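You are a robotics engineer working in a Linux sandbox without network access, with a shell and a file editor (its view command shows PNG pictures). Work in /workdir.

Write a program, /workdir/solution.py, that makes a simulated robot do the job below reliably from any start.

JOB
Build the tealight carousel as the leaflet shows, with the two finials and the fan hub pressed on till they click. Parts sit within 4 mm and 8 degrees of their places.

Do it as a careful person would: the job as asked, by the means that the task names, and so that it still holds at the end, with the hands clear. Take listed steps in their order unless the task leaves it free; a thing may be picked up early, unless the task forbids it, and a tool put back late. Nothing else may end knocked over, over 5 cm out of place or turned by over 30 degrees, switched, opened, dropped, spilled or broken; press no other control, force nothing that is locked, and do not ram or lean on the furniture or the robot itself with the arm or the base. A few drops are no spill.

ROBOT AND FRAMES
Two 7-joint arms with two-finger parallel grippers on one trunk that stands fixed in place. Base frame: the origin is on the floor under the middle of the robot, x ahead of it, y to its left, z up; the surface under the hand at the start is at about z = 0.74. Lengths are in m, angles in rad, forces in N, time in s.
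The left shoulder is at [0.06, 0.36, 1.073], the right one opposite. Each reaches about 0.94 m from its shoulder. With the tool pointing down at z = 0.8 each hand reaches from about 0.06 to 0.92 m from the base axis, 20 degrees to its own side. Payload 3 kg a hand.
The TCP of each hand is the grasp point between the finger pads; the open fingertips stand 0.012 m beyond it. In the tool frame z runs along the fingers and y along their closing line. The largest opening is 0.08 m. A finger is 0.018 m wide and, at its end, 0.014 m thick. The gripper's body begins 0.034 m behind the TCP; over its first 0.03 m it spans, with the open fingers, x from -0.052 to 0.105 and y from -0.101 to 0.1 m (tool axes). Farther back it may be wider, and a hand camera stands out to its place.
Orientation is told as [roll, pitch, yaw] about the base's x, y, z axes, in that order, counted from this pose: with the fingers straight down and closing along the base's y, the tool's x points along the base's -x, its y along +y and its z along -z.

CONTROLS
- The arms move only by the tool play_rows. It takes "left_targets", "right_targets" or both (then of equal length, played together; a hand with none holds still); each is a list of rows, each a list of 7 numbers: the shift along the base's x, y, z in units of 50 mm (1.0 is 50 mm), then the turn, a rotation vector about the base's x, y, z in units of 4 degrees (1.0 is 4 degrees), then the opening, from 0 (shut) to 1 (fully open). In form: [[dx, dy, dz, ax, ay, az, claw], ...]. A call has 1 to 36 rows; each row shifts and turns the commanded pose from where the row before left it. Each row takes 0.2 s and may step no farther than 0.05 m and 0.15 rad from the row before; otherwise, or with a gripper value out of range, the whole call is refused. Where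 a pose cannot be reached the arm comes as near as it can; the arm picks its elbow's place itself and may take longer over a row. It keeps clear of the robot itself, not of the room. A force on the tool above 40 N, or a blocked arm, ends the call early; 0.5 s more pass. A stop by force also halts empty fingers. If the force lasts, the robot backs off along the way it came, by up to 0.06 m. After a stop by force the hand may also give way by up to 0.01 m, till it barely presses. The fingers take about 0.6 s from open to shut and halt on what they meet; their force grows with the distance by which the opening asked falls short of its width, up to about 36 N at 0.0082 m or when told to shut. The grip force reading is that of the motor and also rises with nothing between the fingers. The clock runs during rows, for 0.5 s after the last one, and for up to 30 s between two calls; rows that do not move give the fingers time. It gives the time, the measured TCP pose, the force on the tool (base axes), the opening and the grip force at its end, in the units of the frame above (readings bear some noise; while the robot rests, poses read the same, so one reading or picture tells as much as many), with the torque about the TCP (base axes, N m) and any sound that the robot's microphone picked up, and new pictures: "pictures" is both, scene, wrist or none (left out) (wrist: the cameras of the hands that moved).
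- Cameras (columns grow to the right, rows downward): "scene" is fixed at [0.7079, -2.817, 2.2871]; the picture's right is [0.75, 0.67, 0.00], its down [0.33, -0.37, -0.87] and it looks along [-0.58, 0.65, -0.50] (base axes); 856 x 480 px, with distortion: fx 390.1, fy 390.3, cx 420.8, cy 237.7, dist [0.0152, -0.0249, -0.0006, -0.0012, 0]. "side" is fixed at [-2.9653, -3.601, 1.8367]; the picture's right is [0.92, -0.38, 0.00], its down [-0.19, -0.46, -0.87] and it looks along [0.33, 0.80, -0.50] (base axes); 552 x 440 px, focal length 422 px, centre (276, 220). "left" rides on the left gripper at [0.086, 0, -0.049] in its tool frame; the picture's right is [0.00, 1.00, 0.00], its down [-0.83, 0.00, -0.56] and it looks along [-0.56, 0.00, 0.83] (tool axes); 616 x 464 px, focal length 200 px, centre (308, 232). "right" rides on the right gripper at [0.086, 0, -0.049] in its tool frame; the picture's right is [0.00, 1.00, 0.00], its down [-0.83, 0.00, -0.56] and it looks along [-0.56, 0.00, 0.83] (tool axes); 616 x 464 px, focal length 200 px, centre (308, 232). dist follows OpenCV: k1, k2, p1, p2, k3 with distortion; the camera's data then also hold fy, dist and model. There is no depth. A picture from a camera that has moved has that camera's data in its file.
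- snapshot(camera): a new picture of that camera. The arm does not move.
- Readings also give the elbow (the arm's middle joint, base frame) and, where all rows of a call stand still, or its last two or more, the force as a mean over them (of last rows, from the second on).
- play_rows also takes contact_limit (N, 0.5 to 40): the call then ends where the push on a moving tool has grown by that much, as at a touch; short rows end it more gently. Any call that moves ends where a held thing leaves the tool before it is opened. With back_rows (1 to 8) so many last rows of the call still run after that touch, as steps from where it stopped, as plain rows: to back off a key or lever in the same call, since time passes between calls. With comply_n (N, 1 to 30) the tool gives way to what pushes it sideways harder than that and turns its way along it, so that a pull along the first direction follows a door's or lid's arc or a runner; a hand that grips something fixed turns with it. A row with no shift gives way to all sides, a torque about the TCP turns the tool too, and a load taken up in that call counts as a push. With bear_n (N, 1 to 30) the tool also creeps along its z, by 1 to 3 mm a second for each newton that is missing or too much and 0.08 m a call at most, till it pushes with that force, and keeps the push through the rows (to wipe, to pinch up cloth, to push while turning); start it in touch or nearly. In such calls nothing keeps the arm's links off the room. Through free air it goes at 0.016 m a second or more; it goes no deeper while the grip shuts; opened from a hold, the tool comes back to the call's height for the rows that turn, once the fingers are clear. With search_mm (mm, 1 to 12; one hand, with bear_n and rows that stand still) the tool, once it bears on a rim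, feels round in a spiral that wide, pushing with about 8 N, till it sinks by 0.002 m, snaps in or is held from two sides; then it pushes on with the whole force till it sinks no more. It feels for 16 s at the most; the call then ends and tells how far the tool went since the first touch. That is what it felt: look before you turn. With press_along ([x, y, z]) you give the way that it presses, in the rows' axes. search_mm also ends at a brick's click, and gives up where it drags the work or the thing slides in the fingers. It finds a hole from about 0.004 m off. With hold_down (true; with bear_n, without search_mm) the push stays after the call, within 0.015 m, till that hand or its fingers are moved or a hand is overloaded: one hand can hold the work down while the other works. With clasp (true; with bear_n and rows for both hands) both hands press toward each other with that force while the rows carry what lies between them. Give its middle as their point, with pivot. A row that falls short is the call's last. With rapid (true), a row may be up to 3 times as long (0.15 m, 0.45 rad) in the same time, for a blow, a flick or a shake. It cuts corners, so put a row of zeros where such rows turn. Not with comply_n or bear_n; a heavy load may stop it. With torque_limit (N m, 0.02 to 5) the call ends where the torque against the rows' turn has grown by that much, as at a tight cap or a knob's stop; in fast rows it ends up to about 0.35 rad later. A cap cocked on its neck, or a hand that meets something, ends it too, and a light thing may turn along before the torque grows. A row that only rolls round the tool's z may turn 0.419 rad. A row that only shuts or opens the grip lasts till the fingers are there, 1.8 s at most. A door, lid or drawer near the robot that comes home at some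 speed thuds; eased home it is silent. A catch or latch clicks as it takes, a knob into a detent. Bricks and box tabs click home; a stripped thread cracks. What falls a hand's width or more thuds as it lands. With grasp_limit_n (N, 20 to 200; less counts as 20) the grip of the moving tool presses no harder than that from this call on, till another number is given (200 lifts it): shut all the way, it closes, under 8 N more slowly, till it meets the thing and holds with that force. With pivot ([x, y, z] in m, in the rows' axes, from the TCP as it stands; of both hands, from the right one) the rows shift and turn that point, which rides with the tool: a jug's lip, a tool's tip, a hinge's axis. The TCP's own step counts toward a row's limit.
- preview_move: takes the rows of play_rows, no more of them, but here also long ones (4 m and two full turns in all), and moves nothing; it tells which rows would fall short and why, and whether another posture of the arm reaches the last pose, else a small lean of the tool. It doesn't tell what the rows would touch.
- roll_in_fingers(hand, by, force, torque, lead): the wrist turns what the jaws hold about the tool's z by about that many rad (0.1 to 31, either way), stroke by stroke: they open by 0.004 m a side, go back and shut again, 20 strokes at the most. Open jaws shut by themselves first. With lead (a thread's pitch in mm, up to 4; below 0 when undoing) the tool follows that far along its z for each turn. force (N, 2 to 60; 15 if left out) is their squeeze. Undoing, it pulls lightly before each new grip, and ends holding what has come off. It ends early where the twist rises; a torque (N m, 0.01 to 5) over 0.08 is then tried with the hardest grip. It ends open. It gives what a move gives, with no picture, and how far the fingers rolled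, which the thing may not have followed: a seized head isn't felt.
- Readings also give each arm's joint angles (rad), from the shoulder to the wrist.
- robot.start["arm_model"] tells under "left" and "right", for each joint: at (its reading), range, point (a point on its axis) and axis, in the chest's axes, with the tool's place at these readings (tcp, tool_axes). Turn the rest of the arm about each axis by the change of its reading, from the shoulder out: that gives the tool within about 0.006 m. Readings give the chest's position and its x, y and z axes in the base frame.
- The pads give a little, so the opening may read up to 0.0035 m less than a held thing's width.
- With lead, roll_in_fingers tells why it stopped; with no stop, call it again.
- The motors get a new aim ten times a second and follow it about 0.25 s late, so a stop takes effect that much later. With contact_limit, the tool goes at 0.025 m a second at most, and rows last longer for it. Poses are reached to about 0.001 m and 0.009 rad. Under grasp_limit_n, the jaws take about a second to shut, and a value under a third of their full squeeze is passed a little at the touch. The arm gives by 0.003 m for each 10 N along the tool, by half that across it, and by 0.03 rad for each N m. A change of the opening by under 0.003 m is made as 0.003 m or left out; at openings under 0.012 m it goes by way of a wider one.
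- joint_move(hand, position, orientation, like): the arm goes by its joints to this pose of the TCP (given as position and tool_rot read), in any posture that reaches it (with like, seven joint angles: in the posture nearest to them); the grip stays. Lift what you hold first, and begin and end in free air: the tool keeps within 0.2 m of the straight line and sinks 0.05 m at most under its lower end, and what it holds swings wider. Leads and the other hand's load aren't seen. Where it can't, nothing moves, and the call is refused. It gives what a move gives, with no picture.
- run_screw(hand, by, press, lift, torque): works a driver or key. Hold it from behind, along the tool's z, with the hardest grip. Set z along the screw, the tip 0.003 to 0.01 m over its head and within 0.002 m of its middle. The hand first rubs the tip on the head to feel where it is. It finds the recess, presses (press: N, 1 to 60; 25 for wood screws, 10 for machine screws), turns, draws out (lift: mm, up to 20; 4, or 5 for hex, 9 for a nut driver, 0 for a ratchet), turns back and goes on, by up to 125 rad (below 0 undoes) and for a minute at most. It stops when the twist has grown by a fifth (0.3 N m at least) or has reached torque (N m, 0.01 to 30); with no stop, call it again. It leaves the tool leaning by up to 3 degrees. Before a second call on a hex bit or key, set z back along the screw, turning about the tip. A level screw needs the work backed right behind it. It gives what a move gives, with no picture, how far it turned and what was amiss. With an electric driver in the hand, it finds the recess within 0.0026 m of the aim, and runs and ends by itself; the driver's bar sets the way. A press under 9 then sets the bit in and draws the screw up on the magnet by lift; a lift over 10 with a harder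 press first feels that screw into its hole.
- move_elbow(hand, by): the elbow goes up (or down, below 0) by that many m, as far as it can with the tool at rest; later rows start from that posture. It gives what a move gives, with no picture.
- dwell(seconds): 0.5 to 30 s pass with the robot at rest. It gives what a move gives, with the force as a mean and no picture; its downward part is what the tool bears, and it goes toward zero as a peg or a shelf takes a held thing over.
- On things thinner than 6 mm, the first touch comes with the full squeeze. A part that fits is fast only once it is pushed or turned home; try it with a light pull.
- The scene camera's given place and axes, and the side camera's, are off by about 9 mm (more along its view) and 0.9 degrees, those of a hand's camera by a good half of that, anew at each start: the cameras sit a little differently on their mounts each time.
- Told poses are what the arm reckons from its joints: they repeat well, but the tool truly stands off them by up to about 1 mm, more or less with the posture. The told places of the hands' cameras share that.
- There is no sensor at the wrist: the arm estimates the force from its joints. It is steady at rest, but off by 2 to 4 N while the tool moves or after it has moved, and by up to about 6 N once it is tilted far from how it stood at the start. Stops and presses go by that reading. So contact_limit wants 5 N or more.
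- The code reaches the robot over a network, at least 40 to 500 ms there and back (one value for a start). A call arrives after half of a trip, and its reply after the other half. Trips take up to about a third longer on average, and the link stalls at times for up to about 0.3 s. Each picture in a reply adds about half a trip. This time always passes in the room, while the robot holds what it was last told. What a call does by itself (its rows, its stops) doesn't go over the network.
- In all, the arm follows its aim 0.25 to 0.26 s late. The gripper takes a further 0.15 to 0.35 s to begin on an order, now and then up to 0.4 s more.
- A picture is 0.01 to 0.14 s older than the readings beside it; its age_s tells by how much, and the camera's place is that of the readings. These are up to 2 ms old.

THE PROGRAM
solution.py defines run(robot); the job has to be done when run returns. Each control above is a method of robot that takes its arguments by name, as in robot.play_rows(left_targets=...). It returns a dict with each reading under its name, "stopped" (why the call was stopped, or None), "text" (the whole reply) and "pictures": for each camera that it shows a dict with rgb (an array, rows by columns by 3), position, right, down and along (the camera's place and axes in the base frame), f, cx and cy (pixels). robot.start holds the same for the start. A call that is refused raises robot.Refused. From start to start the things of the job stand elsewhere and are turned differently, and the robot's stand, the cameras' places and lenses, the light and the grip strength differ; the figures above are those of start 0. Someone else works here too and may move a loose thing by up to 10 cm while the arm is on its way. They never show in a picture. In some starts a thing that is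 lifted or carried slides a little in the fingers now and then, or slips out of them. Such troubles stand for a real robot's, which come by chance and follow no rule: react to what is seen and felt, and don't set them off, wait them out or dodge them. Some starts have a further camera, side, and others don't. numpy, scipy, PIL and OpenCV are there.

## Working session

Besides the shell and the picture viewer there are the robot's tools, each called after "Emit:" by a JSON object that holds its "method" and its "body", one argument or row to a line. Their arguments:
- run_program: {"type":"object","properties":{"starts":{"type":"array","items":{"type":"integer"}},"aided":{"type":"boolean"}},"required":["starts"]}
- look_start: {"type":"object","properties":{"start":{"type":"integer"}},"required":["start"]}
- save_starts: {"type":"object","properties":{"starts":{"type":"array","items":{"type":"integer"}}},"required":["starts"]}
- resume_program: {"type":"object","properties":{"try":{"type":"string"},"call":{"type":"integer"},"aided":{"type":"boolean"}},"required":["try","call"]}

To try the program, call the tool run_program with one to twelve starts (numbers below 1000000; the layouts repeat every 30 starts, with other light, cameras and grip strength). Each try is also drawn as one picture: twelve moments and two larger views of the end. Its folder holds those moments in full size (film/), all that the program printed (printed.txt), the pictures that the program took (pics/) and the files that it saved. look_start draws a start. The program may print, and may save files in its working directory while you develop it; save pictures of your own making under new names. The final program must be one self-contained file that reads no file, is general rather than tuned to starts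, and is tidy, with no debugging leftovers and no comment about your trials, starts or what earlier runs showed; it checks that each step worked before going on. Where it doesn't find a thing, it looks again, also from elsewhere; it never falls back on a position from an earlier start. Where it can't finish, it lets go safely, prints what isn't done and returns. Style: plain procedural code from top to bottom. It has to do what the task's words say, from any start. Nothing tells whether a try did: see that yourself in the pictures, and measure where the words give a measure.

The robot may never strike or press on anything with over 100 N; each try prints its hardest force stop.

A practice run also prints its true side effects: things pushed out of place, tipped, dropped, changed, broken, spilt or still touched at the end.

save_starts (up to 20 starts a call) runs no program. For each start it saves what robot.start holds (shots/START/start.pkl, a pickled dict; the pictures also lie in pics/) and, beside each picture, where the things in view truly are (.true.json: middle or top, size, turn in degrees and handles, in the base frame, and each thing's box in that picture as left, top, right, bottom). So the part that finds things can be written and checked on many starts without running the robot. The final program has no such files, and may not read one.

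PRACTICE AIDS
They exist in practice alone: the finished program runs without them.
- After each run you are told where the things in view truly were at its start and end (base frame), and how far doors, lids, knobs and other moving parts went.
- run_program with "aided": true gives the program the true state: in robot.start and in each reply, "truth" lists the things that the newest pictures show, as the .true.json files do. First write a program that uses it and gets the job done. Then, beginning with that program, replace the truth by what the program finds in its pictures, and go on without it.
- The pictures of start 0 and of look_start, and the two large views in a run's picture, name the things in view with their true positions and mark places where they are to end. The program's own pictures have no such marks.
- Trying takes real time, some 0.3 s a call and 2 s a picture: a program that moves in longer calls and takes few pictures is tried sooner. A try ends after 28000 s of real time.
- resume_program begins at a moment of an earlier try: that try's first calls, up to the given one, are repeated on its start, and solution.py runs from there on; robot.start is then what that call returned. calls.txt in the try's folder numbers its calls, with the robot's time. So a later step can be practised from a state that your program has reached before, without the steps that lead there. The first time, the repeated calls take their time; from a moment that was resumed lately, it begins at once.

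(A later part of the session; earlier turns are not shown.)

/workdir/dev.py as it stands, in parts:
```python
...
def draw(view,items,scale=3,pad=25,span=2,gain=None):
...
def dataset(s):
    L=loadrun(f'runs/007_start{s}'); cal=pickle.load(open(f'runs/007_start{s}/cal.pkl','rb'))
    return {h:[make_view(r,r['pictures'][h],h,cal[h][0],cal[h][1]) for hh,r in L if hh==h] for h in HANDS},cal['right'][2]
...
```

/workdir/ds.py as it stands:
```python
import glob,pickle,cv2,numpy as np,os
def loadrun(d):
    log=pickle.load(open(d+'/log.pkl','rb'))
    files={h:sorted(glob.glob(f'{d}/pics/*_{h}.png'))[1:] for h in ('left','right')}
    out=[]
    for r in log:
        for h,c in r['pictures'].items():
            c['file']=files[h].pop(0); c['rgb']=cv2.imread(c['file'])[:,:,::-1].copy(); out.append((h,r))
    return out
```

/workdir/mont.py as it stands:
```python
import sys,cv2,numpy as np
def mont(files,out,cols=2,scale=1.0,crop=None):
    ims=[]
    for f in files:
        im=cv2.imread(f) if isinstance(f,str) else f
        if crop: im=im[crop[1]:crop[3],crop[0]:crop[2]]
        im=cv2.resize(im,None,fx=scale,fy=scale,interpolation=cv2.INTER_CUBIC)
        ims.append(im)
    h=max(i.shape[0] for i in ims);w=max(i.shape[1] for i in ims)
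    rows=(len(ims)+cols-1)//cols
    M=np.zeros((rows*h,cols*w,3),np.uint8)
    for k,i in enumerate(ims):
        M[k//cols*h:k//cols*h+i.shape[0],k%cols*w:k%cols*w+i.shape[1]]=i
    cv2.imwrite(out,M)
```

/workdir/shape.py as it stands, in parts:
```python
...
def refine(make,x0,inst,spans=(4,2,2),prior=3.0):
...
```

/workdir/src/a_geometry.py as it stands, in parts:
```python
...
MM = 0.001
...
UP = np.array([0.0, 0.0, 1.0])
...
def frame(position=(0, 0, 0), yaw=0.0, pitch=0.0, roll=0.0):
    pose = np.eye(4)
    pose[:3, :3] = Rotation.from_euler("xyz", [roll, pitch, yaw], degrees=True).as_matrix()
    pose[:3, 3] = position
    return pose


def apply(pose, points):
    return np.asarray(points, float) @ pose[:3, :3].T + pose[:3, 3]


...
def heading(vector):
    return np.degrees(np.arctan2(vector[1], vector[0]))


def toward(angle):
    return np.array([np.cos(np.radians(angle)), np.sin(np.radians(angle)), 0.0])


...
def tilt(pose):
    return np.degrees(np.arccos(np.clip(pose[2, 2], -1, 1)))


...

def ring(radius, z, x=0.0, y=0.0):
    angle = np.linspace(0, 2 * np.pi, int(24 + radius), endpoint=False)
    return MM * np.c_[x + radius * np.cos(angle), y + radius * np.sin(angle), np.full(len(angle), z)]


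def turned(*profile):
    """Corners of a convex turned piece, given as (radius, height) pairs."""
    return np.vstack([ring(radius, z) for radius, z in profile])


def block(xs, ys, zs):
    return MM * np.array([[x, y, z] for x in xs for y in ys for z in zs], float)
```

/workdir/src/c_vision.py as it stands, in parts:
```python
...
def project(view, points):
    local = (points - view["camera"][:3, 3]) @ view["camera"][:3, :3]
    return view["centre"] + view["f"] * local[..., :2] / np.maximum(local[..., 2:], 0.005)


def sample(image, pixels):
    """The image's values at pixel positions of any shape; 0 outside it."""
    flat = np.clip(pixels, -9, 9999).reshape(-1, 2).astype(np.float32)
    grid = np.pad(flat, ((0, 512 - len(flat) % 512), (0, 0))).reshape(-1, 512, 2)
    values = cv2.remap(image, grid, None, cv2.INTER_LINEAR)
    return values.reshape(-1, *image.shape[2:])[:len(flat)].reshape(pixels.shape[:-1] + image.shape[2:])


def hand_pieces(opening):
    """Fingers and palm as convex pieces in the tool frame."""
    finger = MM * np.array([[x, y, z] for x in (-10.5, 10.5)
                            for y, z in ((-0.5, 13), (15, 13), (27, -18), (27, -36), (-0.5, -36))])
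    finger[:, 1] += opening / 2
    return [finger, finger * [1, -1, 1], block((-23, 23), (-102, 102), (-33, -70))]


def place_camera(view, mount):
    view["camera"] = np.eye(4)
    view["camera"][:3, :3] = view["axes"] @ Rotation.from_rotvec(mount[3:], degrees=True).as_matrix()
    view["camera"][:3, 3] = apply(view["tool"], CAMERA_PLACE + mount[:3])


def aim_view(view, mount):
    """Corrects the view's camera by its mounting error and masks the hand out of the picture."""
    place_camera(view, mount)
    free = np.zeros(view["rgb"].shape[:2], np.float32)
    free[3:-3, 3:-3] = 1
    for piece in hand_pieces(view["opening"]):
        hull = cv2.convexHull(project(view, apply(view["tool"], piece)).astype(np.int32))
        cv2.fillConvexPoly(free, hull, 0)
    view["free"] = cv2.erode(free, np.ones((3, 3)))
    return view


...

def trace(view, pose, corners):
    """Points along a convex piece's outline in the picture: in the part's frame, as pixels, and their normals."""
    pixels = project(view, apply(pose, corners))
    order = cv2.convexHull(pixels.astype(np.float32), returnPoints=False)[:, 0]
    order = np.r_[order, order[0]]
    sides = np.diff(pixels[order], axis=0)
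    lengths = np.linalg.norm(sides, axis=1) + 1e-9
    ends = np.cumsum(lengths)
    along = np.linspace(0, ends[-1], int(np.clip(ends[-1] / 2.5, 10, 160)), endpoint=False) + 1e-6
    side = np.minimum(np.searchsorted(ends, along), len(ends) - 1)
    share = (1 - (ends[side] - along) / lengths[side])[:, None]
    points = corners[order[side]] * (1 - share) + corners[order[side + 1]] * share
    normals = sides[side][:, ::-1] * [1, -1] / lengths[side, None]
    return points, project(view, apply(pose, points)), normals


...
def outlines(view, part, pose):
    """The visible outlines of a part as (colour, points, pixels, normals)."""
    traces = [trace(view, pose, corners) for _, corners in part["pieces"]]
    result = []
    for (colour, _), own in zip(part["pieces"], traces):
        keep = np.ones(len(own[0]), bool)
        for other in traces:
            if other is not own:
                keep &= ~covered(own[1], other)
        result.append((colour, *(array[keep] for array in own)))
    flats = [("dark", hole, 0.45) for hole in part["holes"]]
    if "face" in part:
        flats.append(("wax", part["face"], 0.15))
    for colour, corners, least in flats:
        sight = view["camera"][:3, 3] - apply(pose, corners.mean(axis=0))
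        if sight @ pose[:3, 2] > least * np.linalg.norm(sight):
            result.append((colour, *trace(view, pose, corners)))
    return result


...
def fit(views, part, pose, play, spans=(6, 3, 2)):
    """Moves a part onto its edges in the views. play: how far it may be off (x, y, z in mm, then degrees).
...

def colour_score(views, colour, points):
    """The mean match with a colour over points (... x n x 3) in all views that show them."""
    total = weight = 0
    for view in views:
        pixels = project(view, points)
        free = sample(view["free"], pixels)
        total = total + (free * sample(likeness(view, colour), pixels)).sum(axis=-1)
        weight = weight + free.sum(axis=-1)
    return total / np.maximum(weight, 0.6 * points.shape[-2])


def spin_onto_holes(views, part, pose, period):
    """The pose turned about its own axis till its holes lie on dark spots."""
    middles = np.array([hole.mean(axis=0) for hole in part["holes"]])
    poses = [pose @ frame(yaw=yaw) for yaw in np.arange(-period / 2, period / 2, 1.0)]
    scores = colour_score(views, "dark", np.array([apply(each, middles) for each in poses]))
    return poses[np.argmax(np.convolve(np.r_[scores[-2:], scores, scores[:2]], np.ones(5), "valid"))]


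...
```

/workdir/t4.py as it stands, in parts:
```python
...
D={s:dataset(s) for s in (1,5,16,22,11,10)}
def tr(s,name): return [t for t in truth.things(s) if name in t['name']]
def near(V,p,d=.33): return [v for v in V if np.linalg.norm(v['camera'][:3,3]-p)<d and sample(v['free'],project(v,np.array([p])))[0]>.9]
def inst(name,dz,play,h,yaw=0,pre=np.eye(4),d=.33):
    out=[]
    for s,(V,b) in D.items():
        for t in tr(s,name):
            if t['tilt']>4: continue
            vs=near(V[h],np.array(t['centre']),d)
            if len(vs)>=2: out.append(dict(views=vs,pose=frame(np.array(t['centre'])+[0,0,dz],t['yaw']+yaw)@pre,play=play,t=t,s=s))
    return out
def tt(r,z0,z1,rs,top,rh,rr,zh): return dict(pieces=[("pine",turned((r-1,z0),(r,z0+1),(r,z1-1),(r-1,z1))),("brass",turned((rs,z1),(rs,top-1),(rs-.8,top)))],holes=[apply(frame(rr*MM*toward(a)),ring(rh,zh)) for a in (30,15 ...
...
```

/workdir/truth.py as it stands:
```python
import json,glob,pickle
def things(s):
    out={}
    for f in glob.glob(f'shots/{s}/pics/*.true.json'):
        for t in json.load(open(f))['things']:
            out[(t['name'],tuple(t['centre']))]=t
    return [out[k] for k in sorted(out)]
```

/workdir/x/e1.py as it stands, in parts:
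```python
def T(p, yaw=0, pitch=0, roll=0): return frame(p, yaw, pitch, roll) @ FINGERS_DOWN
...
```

View /workdir/v/a.png

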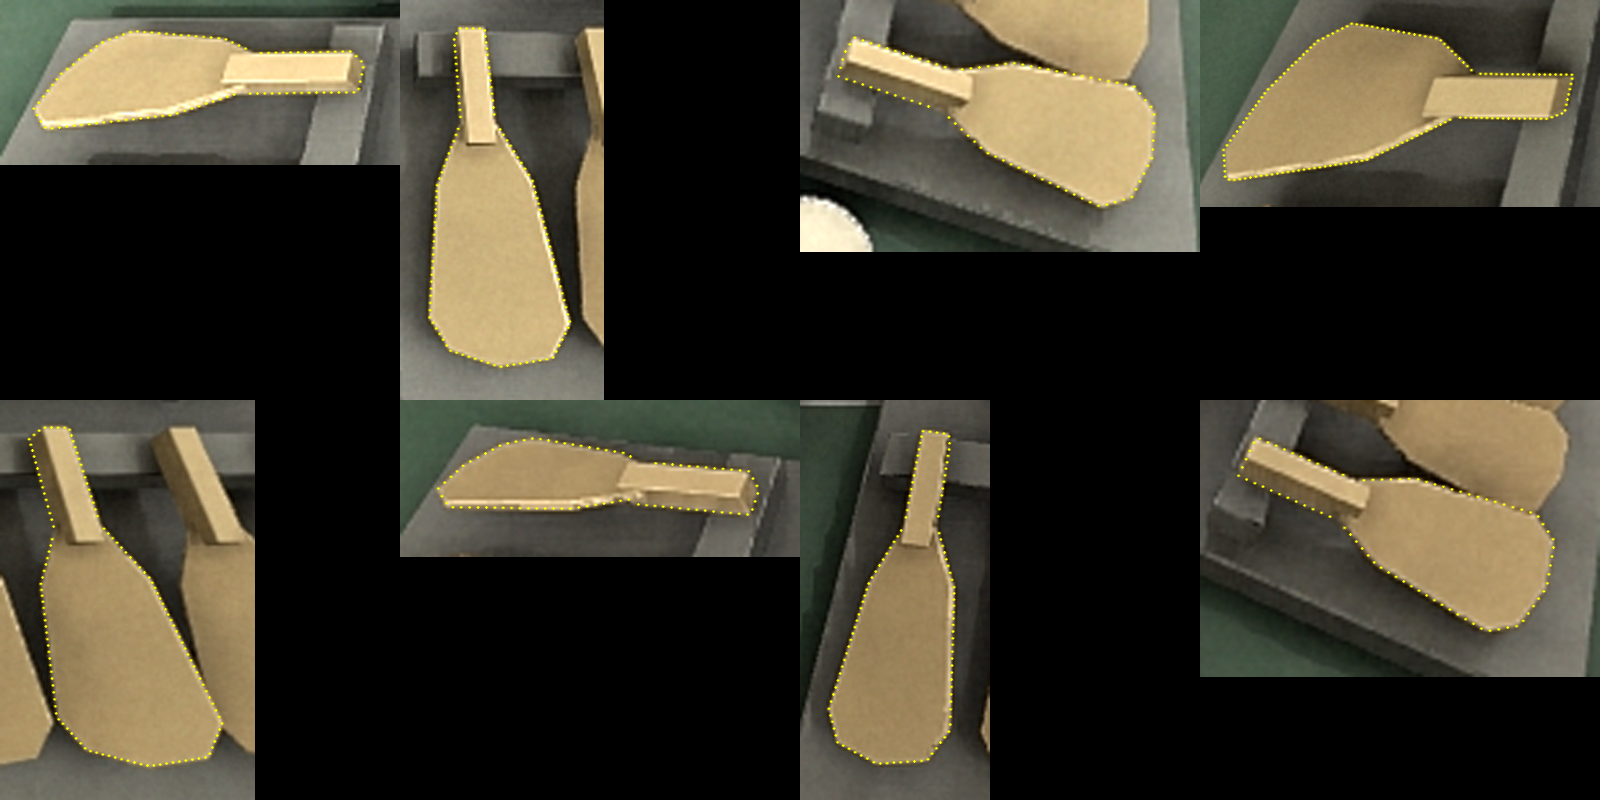

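```bash
cd /workdir; cat > t5.py <<'EOF'
exec(open('t4.py').read().split('def tt(')[0])
def beam(l,w,h,c,r0,r1,x,zh): return dict(pieces=[("brown",np.vstack([block((-l,l),(-w,w),(c,h-c)),block((-l+c,l-c),(-w+c,w-c),(0,h))]))],holes=[ring(r0,zh),ring(r1,zh,x),ring(r1,zh,-x)])
I=inst('beam',-.006,[3,3,3,0,0,3],'left',d=.27);print('beam',len(I));x=refine(beam,[93,12,12,1,3.5,4.5,80,11],I);print([round(i['pose'][2,3]*1000,1) for i in I])
ims=[draw(v,[(beam(*x),I[k]['pose'])],400,12) for k in (1,3) for v in I[k]['views'][-2:]]
def tree(r1,z1,z1b,r1c,z2,r2,z2b,r2c,z3,r3,top): return dict(pieces=[("green",turned((r1,z1),(r1,z1b),(r1c,z2))),("green",turned((r2,z2),(r2,z2b),(r2c,z3))),("green",turned((r3,z3),(.3,top)))],holes=[])
I=inst('tree',-.020,[3,3,0,0,0,0],'right',d=.3);print('tree',len(I));x=refine(tree,[11.7,9,16,9,23,9.6,28,6,34,6.8,48],I,prior=1)
ims+=[draw(v,[(tree(*x),I[k]['pose'])],400,12) for k in (1,3) for v in I[k]['views'][-2:]]
def pil(r0,z0,rb,r1,r2,r3,r4,zs,rp,top): return dict(pieces=[("beech",turned((r0,0),(r0,z0),(7,13))),("beech",turned((7,13),(rb,16.5),(r1,20))),("beech",turned((r1,19),(r2,35),(r2,62),(r3,74))),("beech",turned((r3,74),(rb,79.5),(7,83))),("beech",turned((7,83),(r4,87),(r4,zs))),("beech",turned((rp,zs),(rp,top-1),(rp-.8,top)))],holes=[])
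I=inst('pillar',-.050,[3,3,0,0,0,0],'right',d=.3);print('pillar',len(I));x=refine(pil,[8.7,9,8.6,7.3,8.4,7.3,8.6,96,3.8,115],I,prior=1)
ims+=[draw(v,[(pil(*x),I[k]['pose'])],400,12) for k in (1,3) for v in I[k]['views'][-2:]]
def tea(r,h,rf,zf): return dict(pieces=[("metal",turned((r,0),(r,h)))],holes=[],face=ring(rf,zf))
I=inst('tealight',-.008,[3,3,0,0,0,0],'left',d=.3);print('tea',len(I));x=refine(tea,[19,16,18.5,16],I,prior=1)
ims+=[draw(v,[(tea(*x),I[k]['pose'])],400,12) for k in (1,3) for v in I[k]['views'][-2:]]
mont(ims,'v/a.png',4)
def hub(r,c,zt,zb,rs,a,b,zh): return dict(pieces=[("red",turned((r-c,zb),(r,zb+c),(r,zt-c),(r-c,zt)))],holes=[apply(frame(rs*MM*toward(k),k),block((-a,a),(-b,b),(zh,))) for k in range(0,360,60)])
def fin(r,z1,r2,z2,r3,z3,top): return dict(pieces=[("blue",turned((r,0),(r,z1))),("blue",turned((r2,z1),(r2,z2),(r3,z3),(.3,top)))],holes=[])
H=[];Fi=[]
for s,(V,b) in D.items():
    t=tr(s,'turntable')[0];T=frame([*t['centre'][:2],.758],t['yaw']+90)
    p=T@frame([-.062,.138,0],90);H.append(dict(views=near(V['right'],p[:3,3]),pose=p,play=[3,3,0,0,0,3]))
    for y in (.07,.13):
        p=T@frame([-.187,y,0]);vs=near(V['right'],p[:3,3],.3)
        if len(vs)>1: Fi.append(dict(views=vs,pose=p,play=[3,3,0,0,0,0]))
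print('hub');x=refine(hub,[29.5,1,24,8,21,5,3.2,22.5],H);ims=[draw(v,[(hub(*x),H[k]['pose'])],400,12) for k in (1,3) for v in H[k]['views'][-4:-2]]
print('fin',len(Fi));x=refine(fin,[7.6,9.5,6.4,14,4.3,18.5,22],Fi,prior=1);ims+=[draw(v,[(fin(*x),Fi[k]['pose'])],400,12) for k in (1,3) for v in Fi[k]['views'][-2:]]
mont(ims,'v/b.png',4)
EOF
time python3 t5.py
```

```text
beam 5
 x [91.9  10.71 12.71  0.25  3.4   4.54 79.91 11.38] 
 sd [0.08 0.03 0.81 0.42 0.05 0.05 0.08 0.42] rms 0.34 1745
[np.float64(765.5), np.float64(765.1), np.float64(765.3), np.float64(765.9), np.float64(764.7)]
tree 13
 x [11.56  8.62 16.33  9.02 23.01  9.47 26.34  5.75 33.75  6.47 47.05] 
 sd [0.03 0.11 0.25 0.49 0.5  0.09 0.29 0.37 0.44 0.23 0.18] rms 0.31 961
pillar 11
 x [  8.63   9.37   8.92   7.43   8.6    8.     9.01  95.26   4.03 114.76] 
 sd [0.03 0.34 0.03 0.07 0.01 0.05 0.02 0.06 0.02 0.06] rms 0.3 2931
tea 7
 x [18.84 14.34 18.71 14.99] 
 sd [0.02 0.05 0.01 0.03] rms 0.39 3323
hub
 x [29.1   0.63 25.85 10.44 20.99  4.66  3.07 25.32] 
 sd [0.03 0.34 0.32 0.34 0.02 0.02 0.02 0.04] rms 0.28 3513
fin 8
 x [ 7.41  9.61  6.38 14.41  4.27 18.34 21.78] 
 sd [0.03 0.41 0.11 0.3  0.23 0.32 0.33] rms 0.3 456
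real	0m9.589s
user	0m10.697s
sys	0m0.600s
```

View /workdir/v/a.png

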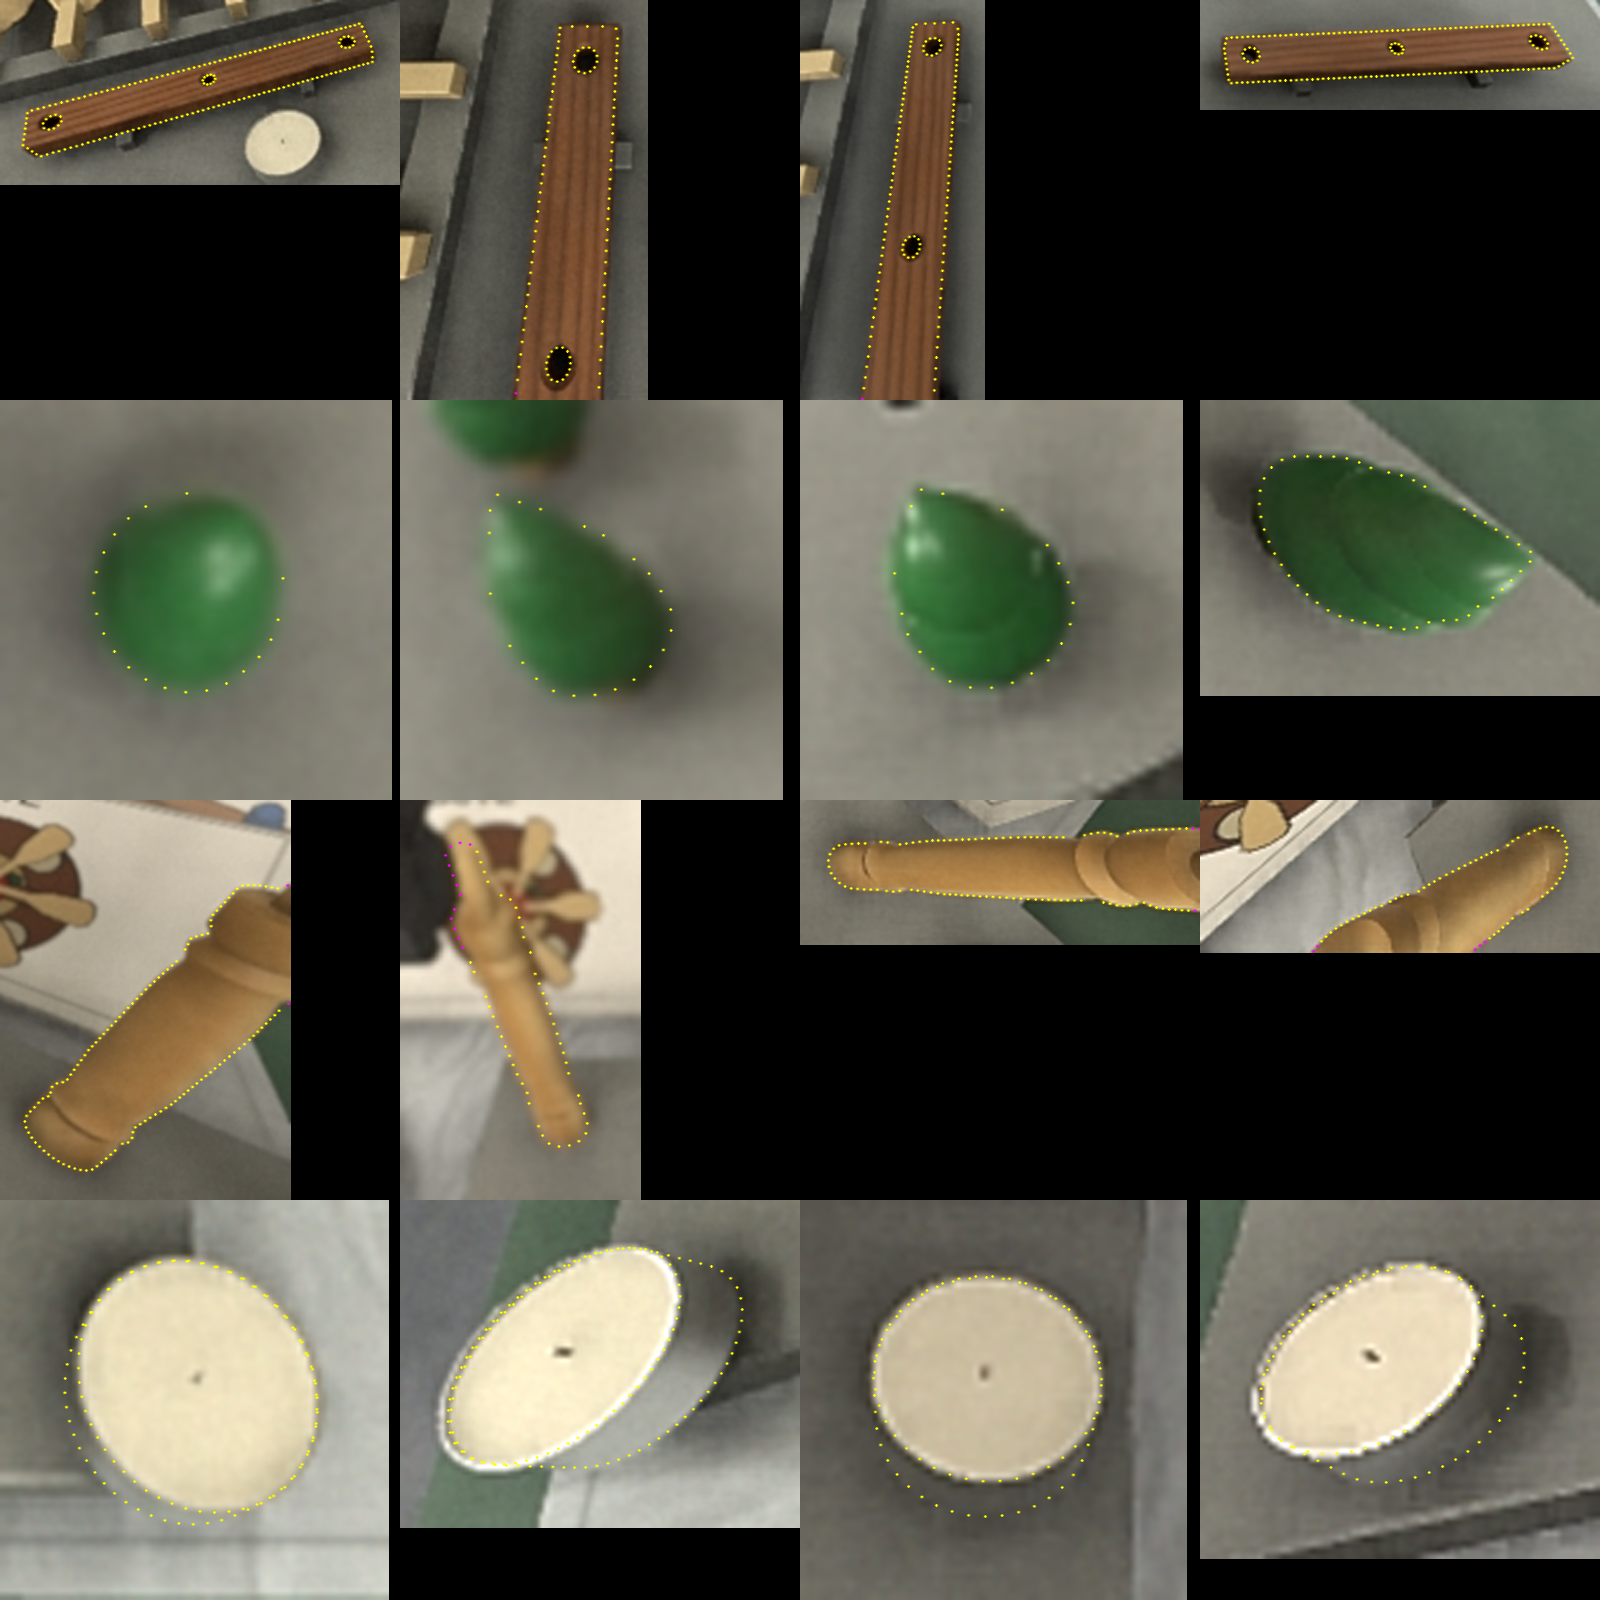

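```bash
cd /workdir; python3 - <<'EOF'
s=open('src/a_geometry.py').read()
s=s[:s.index('def ring(')]+'''def ring(radius, z):
    angle = np.linspace(0, 2 * np.pi, int(24 + radius), endpoint=False)
    return MM * np.c_[radius * np.cos(angle), radius * np.sin(angle), np.full(len(angle), z)]


def turned(*profile):
    """Corners of a convex turned piece, given as (radius, height) pairs."""
    return np.vstack([ring(radius, z) for radius, z in profile])


def block(xs, ys, zs):
    return MM * np.array([[x, y, z] for x in xs for y in ys for z in zs], float)


def border(half_x, half_y, z):
    """Points round a rectangle."""
    steps = np.linspace(-0.9, 0.9, 7)
    return np.vstack([block(half_x * steps, (-half_y, half_y), [z]), block((-half_x, half_x), half_y * steps, [z])])


'''
open('src/a_geometry.py','w').write(s)
EOF
cat > src/b_parts.py <<'EOF'
# ---------------------------------------------------------------- the parts

# Colours after white balance: log red/green, log blue/green, tolerance, least and most brightness.
COLOURS = {
    "brown": (0.43, -0.43, 0.15, 0, 9), "pine": (0.16, -0.33, 0.12, 0, 9), "beech": (0.25, -0.44, 0.15, 0, 9),
    "red": (1.05, -0.08, 0.45, 0, 9), "green": (-0.62, -0.55, 0.29, 0, 9), "blue": (-0.35, 0.55, 0.37, 0, 9),
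    "brass": (0.28, -0.90, 0.42, 0, 9), "wax": (0.05, -0.115, 0.065, 0.55, 9), "metal": (0.0, 0.0, 0.12, 0, 9),
    "paper": (0.035, -0.075, 0.08, 0.55, 9), "grey": (0.0, -0.02, 0.08, 0.15, 0.85),
}
PILLAR_SPOTS = [frame([x * MM, 0, 0]) for x in (-80, 80)]
TEALIGHT_SPOTS = [frame(MM * (75 * toward(angle) - 6 * UP)) for angle in (50, 130, 230, 310)]
TREE_SPOTS = [frame(MM * (31 * toward(angle) + 14.5 * UP)) for angle in (30, 150, 270)]
VANE_SPOTS = [frame(MM * (21 * toward(angle) + 25.5 * UP), angle) for angle in range(0, 360, 60)]
BLADE = np.vstack([block([x], (-y, y), (-1.1, 1.1)) for x, y in ((25, 5), (47, 16), (85, 21), (93, 15), (96, 0.1))])
SHEET = frame(pitch=-60)

# Each thing: its convex pieces with their colours, the outlines of its holes, and after how many degrees round its
# upright axis it looks the same (0: always). Flat things also give points just inside and outside their face.
PARTS = {
    "base": dict(
        pieces=[("brown", turned((100, -20), (100, -1.5), (98.5, 0)))], period=180,
        holes=[ring(3.0, -1)] + [apply(spot, ring(5.0, -1)) for spot in PILLAR_SPOTS],
        inside=np.vstack([ring(90, 0)[::4], ring(45, 0)[::8]]), outside=ring(112, -10)[::5]),
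    "tray": dict(
        pieces=[("grey", block((-150, 150), (-130, 130), (-18, 0)))], period=180, holes=[],
        inside=border(142, 122, 0), outside=border(162, 142, -9)),
    "leaflet": dict(
        pieces=[("paper", apply(SHEET, block((5, 305), (-211, 211), (-2, 0))))], period=360, holes=[],
        inside=apply(SHEET, np.vstack([block([12], range(-200, 201, 25), [0]),
                                       block(range(30, 300, 30), (-204, 204), [0])])),
        outside=np.vstack([block([-8], range(-200, 201, 25), [0]),
                           apply(SHEET, block(range(20, 150, 20), (-222, 222), [0]))])),
    "tealight": dict(
        pieces=[("metal", turned((18.9, 0), (18.9, 15)))], period=0, holes=[], face=ring(18.7, 15),
        inside=np.vstack([ring(16, 15)[::3], ring(8, 15)[::8]]), outside=ring(23, 15)[::4]),
    "turntable": dict(
        pieces=[("pine", turned((46.5, 3), (47.6, 4), (47.6, 13.5), (46.5, 14.5))),
                ("brass", turned((2.7, 14.5), (2.7, 130.5), (1.9, 131.5))),
                ("peg", turned((2.7, -14), (2.7, 3)))],
        holes=[apply(spot, ring(3.5, -1)) for spot in TREE_SPOTS], period=120),
    "tree": dict(
        pieces=[("green", turned((11.6, 8.7), (11.6, 16.3), (9, 23))),
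                ("green", turned((9.5, 23), (9.5, 27), (5.8, 34))),
                ("green", turned((6.6, 34), (0.3, 47.5))),
                ("peg", turned((7.3, 0), (7.3, 8.7))), ("peg", turned((3.4, -8), (3.4, 0)))],
        holes=[], period=0),
    "pillar": dict(
        pieces=[("beech", turned((7.4, 19), (8.6, 35), (8.6, 62), (7.8, 74))),
                ("beech", turned((8.7, 0), (8.7, 9.3), (7, 13))),
                ("beech", turned((7, 13), (8.9, 16.5), (7.4, 20))),
                ("beech", turned((7.8, 74), (8.9, 79.5), (7, 83))),
                ("beech", turned((7, 83), (8.8, 87), (8.8, 95.7))),
                ("beech", turned((3.9, 95.7), (3.9, 114), (3.1, 115))),
                ("peg", turned((4.8, -14), (4.8, 0)))],
        holes=[], period=0),
    "beam": dict(
        pieces=[("brown", block((-92, 92), (-10.9, 10.9), (0, 12)))], period=180,
        holes=[ring(3.4, 10.8)] + [apply(spot, ring(4.4, 10.8)) for spot in PILLAR_SPOTS]),
    "finial": dict(
        pieces=[("blue", turned((7.5, 0), (7.5, 9.6))),
                ("blue", turned((6.4, 9.6), (6.4, 14.3), (4.3, 18.4), (0.3, 21.9)))],
        holes=[], period=0),
    "hub": dict(
        pieces=[("red", turned((28.3, 10), (29.1, 10.8), (29.1, 24.7), (28.3, 25.5))),
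                ("red", turned((11, 0), (11.8, 0.8), (11.8, 10)))],
        holes=[apply(spot, block((-4.7, 4.7), (-3.1, 3.1), [-0.6])) for spot in VANE_SPOTS], period=60),
    "vane": dict(
        pieces=[("pine", apply(frame([0, 0, 6 * MM], roll=25), BLADE + [0.4 * MM, 0, 0])),
                ("pine", block((-6.1, 35), (-5, 5), (0, 11.7))),
                ("peg", block((-4.5, 4.5), (-2.8, 2.8), (-10.3, 0)))],
        holes=[], period=360),
}


EOF
python3 - <<'EOF'
s=open('src/c_vision.py').read()
a=s.index('def aim_view');b=s.index('def trace(')
s=s[:a]+'''def masked(view, pieces):
    """The view with these pieces, given by their corners in the room, left out of account."""
    free = view["free"].copy()
    for corners in pieces:
        hull = cv2.convexHull(np.clip(project(view, corners), -9999, 9999).round().astype(np.int32))
        cv2.fillConvexPoly(free, hull, 0)
        cv2.polylines(free, [hull], True, 0, 2)
    return dict(view, free=free)


def aim_view(view, mount):
    """Corrects the view's camera by its mounting error and masks the hand out of the picture."""
    place_camera(view, mount)
    view["free"] = np.pad(np.ones(np.array(view["rgb"].shape[:2]) - 8, np.float32), 4)
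    view["free"] = masked(view, [apply(view["tool"], piece) for piece in hand_pieces(view["opening"])])["free"]
    return view


def likeness(view, colour):
    """Per pixel, from 0 to 1, how well the picture matches a colour."""
    if colour not in view["maps"]:
        soft = cv2.GaussianBlur(view["rgb"], (0, 0), 1.0) / view["white"] + 0.04
        light = soft.mean(axis=2)
        if colour == "dark":
            match = 1 / (1 + (light / cv2.GaussianBlur(light, (0, 0), 7) / 0.7) ** 4)
        else:
            red, blue, tolerance, least, most = COLOURS[colour]
            distance = np.hypot(np.log(soft[..., 0] / soft[..., 1]) - red, np.log(soft[..., 2] / soft[..., 1]) - blue)
            match = np.clip(0.5 + 5 * np.minimum(light - least, most - light), 0, 1) / (1 + (distance / tolerance) ** 4)
        view["maps"][colour] = match.astype(np.float32)
    return view["maps"][colour]


'''+s[b:]
s=s.replace('''        result.append((colour, *(array[keep] for array in own)))''','''        if colour in COLOURS:
            result.append((colour, *(array[keep] for array in own)))''')
a=s.index('def colour_score');b=s.index('def spin_onto_holes')
s=s[:a]+'''def colour_score(views, colour, points, facing=None):
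    """The mean match with a colour over points (... x n x 3) in all views that show them, or their face."""
    total = weight = 0
    for view in views:
        pixels = project(view, points)
        free = sample(view["free"], pixels)
        sight = view["camera"][:3, 3] - points[..., 0, :]
        distance = np.linalg.norm(sight, axis=-1)
        trust = np.minimum(0.3 / distance, 1) ** 2
        if facing is not None:
            trust = trust * np.clip(((sight * facing).sum(axis=-1) / distance - 0.15) / 0.2, 0, 1)
        total = total + trust * (free * sample(likeness(view, colour), pixels)).sum(axis=-1)
        weight = weight + trust * free.sum(axis=-1)
    return total / (weight + 0.15 * points.shape[-2])


'''+s[b:]
s+='''def probes(part):
    """The colour by which a part is found, and points within it that must show that colour."""
    colour = "wax" if "face" in part else part["pieces"][0][0]
    if "inside" in part:
        return colour, part["inside"]
    own = [corners for each, corners in part["pieces"] if each == colour]
    pick = np.random.default_rng(0)
    return colour, np.vstack([corners.mean(axis=0) + share * pick.permutation(corners - corners.mean(axis=0))[:count]
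                              for corners in own for share, count in ((0.9, 24 // len(own)), (0.5, 12 // len(own)))])


def pose_scores(views, part, places, turns):
    """How well the part shows with the middle of its probes at these places and turned by these matrices."""
    colour, inside = probes(part)
    facing = turns[..., 2] if "face" in part else None
    scores = [colour_score(views, colour, places[..., None, :] + (points - inside.mean(axis=0)) @ turns.swapaxes(-1, -2),
                           facing) for points in (inside, part.get("outside")) if points is not None]
    return scores[0] - sum(scores[1:])


def climb(views, part, place, turn, play):
    """Betters a rough pose by trying poses round it."""
    dice = np.random.default_rng(0)
    for size in (1.0, 0.6, 0.35, 0.2):
        steps = np.vstack([np.zeros(6), dice.uniform(-size, size, (150, 6)) * play])
        places = place + MM * steps[:, :3]
        turns = Rotation.from_rotvec(steps[:, 3:], degrees=True).as_matrix() @ turn
        scores = pose_scores(views, part, places, turns)
        best = np.argmax(np.where(scores >= scores.max() - 0.01, -np.linalg.norm(
            places - places[scores >= scores.max() - 0.01].mean(axis=0), axis=1), -np.inf))
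        place, turn = places[best], turns[best]
    pose = np.eye(4)
    pose[:3, :3], pose[:3, 3] = turn, place - turn @ probes(part)[1].mean(axis=0)
    return pose, scores[best]


def attitudes(part, tumbled):
    """The ways in which a part may lie, as rotation matrices."""
    yaws = np.arange(0, 360, 20)
    if not tumbled:
        angles = [(0, 0, yaw) for yaw in np.arange(0, part["period"] if part["period"] >= 180 else 1, 10)]
    elif part["period"] >= 180:
        angles = [(roll, 0, yaw) for roll in range(0, part["period"], 45) for yaw in yaws]
    else:
        angles = [(0, 0, 0), (180, 0, 0)] + [(0, pitch, yaw) for pitch in range(23, 160, 22) for yaw in yaws]
    return Rotation.from_euler("xyz", angles, degrees=True).as_matrix()


def lattice(centre, reach, step):
    axes = [middle + np.arange(-span, span + 1e-6, step) for middle, span in zip(centre, reach)]
    return np.stack(np.meshgrid(*axes, indexing="ij"), axis=-1).reshape(-1, 3)


def corners_of(thing):
    return [apply(thing["pose"], corners) for _, corners in PARTS[thing["kind"]]["pieces"]]


def find_flat(views, kind, places, yaws):
    """The pose of the base, a tray or the leaflet among these places and yaws, and how well it shows there."""
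    part = PARTS[kind]
    turns = Rotation.from_euler("z", np.array(yaws, float)[:, None], degrees=True).as_matrix()
    middles = places[:, None] + turns @ part["inside"].mean(axis=0)
    scores = pose_scores(views, part, middles, turns)
    place, turn = np.unravel_index(np.argmax(scores), scores.shape)
    return climb(views, part, middles[place, turn], turns[turn], [10, 10, 0, 0, 0, 4])


def find_parts(views, kind, places, count, tumbled):
    """Up to count parts of a kind whose middles lie at any of these places, as (pose, support)."""
    part = PARTS[kind]
    colour, inside = probes(part)
    turns = attitudes(part, tumbled)
    sway = [15, 15] if tumbled else [0, 0] if kind != "vane" else [3, 3]
    play = [4, 4, 4, *sway, 12 if tumbled or part["period"] >= 180 else 0]
    shown = colour_score(views, colour, places[:, None])
    places = places[np.argsort(-shown)[:min(np.sum(shown > 0.2), 12000 if len(turns) < 5 else 2500)]]
    found = []
    if not len(places):
        return found
    scores = np.vstack([pose_scores(views, part, some[:, None], turns)
                        for some in np.array_split(places, len(places) * len(turns) // 20000 + 1)])
    for _ in range(count + 5):
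        place, turn = np.unravel_index(np.argmax(scores), scores.shape)
        if scores[place, turn] < 0.3 or len(found) == count:
            break
        pose, score = climb(views, part, places[place], turns[turn], play)
        scores[np.linalg.norm(places - places[place], axis=1) < 0.015] = 0
        if score < 0.4:
            continue
        pose, good = fit(views, dict(part, holes=[]), pose, play)
        if good > 0.35:
            found.append((pose, good, score))
            views = [masked(view, corners_of(dict(kind=kind, pose=pose))) for view in views]
            body = np.vstack(corners_of(dict(kind=kind, pose=pose)))
            scores[np.linalg.norm(places - apply(pose, inside.mean(axis=0)), axis=1) < 0.025] = 0
    return found


'''
open('src/c_vision.py','w').write(s)
EOF
cat > t6.py <<'EOF'
from dev import *
import truth
ims=[]
for s in (1,5,16,22,11,10):
    V,base=dataset(s); A=V['left']+V['right']; b=base[:3,3]; t0=time.time()
    T=[dict(kind='base',pose=base)]
    p,sc=find_flat(A,'leaflet',lattice(b+[.17,0,-.02],[.08,.15,0],.01),range(-9,10,3)); p,g=fit(A,PARTS['leaflet'],p,[8,8,0,0,0,3]);T.append(dict(kind='leaflet',pose=p))
    print(s,'leaflet',(p[:3,3]-b)*1000,heading(p[:3,0]).round(1),round(sc,2),round(g,2),round(time.time()-t0,1))
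    for h,sg in (('left',1),('right',-1)):
        t0=time.time();p,sc=find_flat(V[h],'tray',lattice(b+[-.03,sg*.28,-.002],[.12,.1,0],.01),range(-15,16,3)); p,g=fit(V[h],PARTS['tray'],p,[8,8,0,0,0,3]);T.append(dict(kind='tray',pose=p))
        print('  tray',(p[:3,3]-b)*1000,heading(p[:3,0]).round(1),round(sc,2),round(g,2),round(time.time()-t0,1))
    for kind,h,n,z,tum in [('hub','right',1,.015,0),('finial','right',2,.005,0),('tree','right',3,.015,0),('turntable','right',1,.007,0),('pillar','right',2,.055,0),('beam','left',1,.01,0),('vane','left',6,.015,0),('tealight','left',4,.005,1)]:
        t0=time.time()
        hide=[c for t in T if t['kind'] in ('leaflet',{'beam':'base','pillar':'turntable'}.get(kind)) for c in corners_of(t)]
        W=[masked(v,hide) for v in V[h]]
        F=find_parts(W,kind,lattice(b+[0,.27 if h=='left' else -.33,z],[.28,.25,.016],.004),n,tum)
        T+=[dict(kind=kind,pose=f[0]) for f in F]
        print('  ',kind,len(F),[(round(f[1],2).item(),round(f[2],2).item(),int(f[0][2,3]*1000),int(tilt(f[0]))) for f in F],round(time.time()-t0,1))
    ims+=[draw(V[h][k],[(PARTS[t['kind']],t['pose']) for t in T],800,gain=1.2) for h,k in (('left',6),('right',6))]
mont(ims[:6],'v/a.png',2);mont(ims[6:],'v/b.png',2)
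EOF
time python3 t6.py
```

```text
1 leaflet [126.02  -1.17 -20.  ] 1.9 0.53 0.74 0.5
  tray [-56.74 268.54  -2.  ] 0.1 0.44 0.35 0.4
  tray [ -56.33 -257.14   -2.  ] -0.2 0.33 0.56 0.3
   hub 1 [(0.91, 0.91, 757, 0)] 0.3
   finial 2 [(0.86, 0.77, 757, 0), (0.85, 0.77, 758, 0)] 0.3
   tree 3 [(0.77, 0.81, 746, 0), (0.66, 0.74, 754, 0), (0.86, 0.73, 756, 0)] 0.7
   turntable 1 [(0.87, 0.9, 757, 0)] 0.5
   pillar 2 [(0.9, 0.83, 757, 0), (0.96, 0.82, 757, 0)] 0.7
   beam 1 [(0.87, 0.71, 765, 0)] 0.6
   vane 0 [] 2.7
   tealight 3 [(0.79, 0.94, 740, 0), (0.89, 0.81, 758, 1), (0.84, 0.76, 758, 1)] 4.8
5 leaflet [147.45   9.33 -20.  ] 0.1 0.47 0.74 0.4
  tray [-38.97 268.73  -2.  ] -0.1 0.41 0.39 0.3
  tray [ -28.09 -259.32   -2.  ] -1.3 0.46 0.64 0.2
   hub 1 [(0.96, 0.91, 759, 0)] 0.3
   finial 2 [(0.91, 0.79, 758, 0), (0.92, 0.8, 759, 0)] 0.3
   tree 3 [(0.83, 0.82, 758, 0), (0.85, 0.79, 747, 0), (0.58, 0.75, 753, 0)] 0.7
   turntable 1 [(0.95, 0.91, 758, 0)] 0.4
   pillar 2 [(0.94, 0.85, 758, 0), (0.94, 0.82, 758, 0)] 0.8
   beam 1 [(0.86, 0.7, 765, 0)] 0.6
   vane 0 [] 2.6
   tealight 2 [(0.94, 0.79, 758, 1), (0.88, 0.78, 758, 0)] 4.5
16 leaflet [150.9    8.97 -20.  ] 0.3 0.51 0.61 0.5
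  tray [-42.76 265.27  -2.  ] -0.0 0.32 0.51 0.3
  tray [ -41.91 -264.38   -2.  ] 0.2 0.51 0.49 0.2
   hub 1 [(0.83, 0.93, 758, 0)] 0.3
   finial 2 [(0.61, 0.76, 758, 0), (0.67, 0.7, 757, 0)] 0.3
   tree 3 [(0.76, 0.81, 747, 0), (0.57, 0.77, 756, 0), (0.5, 0.66, 749, 0)] 0.7
   turntable 1 [(0.68, 0.91, 758, 0)] 0.4
   pillar 2 [(0.8, 0.84, 758, 0), (0.79, 0.82, 758, 0)] 0.8
   beam 1 [(0.83, 0.73, 765, 0)] 0.6
   vane 0 [] 2.7
   tealight 3 [(0.9, 0.83, 758, 0), (0.84, 0.81, 758, 0), (0.78, 0.82, 758, 1)] 4.5
22 leaflet [188.85  66.42 -20.  ] 0.8 0.52 0.74 0.4
  tray [ -4.71 274.76  -2.  ] -8.8 0.39 0.3 0.3
  tray [  -6.56 -276.05   -2.  ] -0.1 0.48 0.62 0.2
   hub 1 [(0.91, 0.93, 758, 0)] 0.3
   finial 2 [(0.98, 0.78, 758, 0), (0.91, 0.76, 759, 0)] 0.3
   tree 3 [(0.71, 0.8, 746, 0), (0.81, 0.81, 748, 0), (0.87, 0.8, 758, 0)] 0.8
   turntable 1 [(0.93, 0.91, 758, 0)] 0.4
   pillar 2 [(0.92, 0.83, 758, 0), (0.96, 0.82, 758, 0)] 0.8
   beam 1 [(0.89, 0.76, 765, 0)] 0.6
   vane 0 [] 2.6
   tealight 3 [(0.89, 0.84, 757, 1), (0.89, 0.83, 757, 1), (0.59, 0.79, 765, 28)] 4.6
11 leaflet [164.36  44.41 -20.  ] -2.5 0.53 0.74 0.4
  tray [-19.92 279.34  -2.  ] -1.1 0.36 0.18 0.3
  tray [ -16.71 -254.59   -2.  ] -0.8 0.49 0.65 0.2
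   hub 1 [(0.9, 0.92, 757, 0)] 0.3
   finial 2 [(0.87, 0.8, 757, 0), (0.94, 0.8, 758, 0)] 0.3
   tree 3 [(0.42, 0.8, 753, 0), (0.81, 0.8, 756, 0), (0.37, 0.76, 750, 0)] 0.7
   turntable 1 [(0.9, 0.92, 756, 0)] 0.4
   pillar 2 [(0.86, 0.84, 756, 0), (0.9, 0.82, 756, 0)] 0.7
   beam 1 [(0.84, 0.72, 765, 0)] 0.6
   vane 0 [] 2.4
   tealight 4 [(0.89, 0.82, 757, 1), (0.92, 0.8, 757, 0), (0.83, 0.86, 752, 44), (0.95, 0.8, 752, 46)] 4.3
10 leaflet [189.76 -46.61 -20.  ] 0.4 0.49 0.67 0.4
  tray [  8.33 267.14  -2.  ] 0.5 0.45 0.52 0.3
  tray [  11.6  -264.42   -2.  ] -0.1 0.36 0.49 0.2
   hub 1 [(0.86, 0.93, 758, 0)] 0.3
   finial 2 [(0.72, 0.78, 758, 0), (0.8, 0.77, 757, 0)] 0.3
   tree 3 [(0.88, 0.85, 747, 0), (0.62, 0.79, 754, 0), (0.77, 0.79, 757, 0)] 0.7
   turntable 1 [(0.82, 0.91, 758, 0)] 0.4
   pillar 2 [(0.9, 0.85, 758, 0), (0.93, 0.87, 758, 0)] 0.8
   beam 1 [(0.85, 0.75, 766, 0)] 0.5
   vane 2 [(0.89, 0.88, 773, 3), (0.9, 0.86, 773, 2)] 2.4
   tealight 3 [(0.85, 0.84, 758, 1), (0.87, 0.8, 758, 0), (0.89, 0.81, 758, 1)] 4.6
real	1m10.094s
user	1m12.974s
sys	0m2.174s
```

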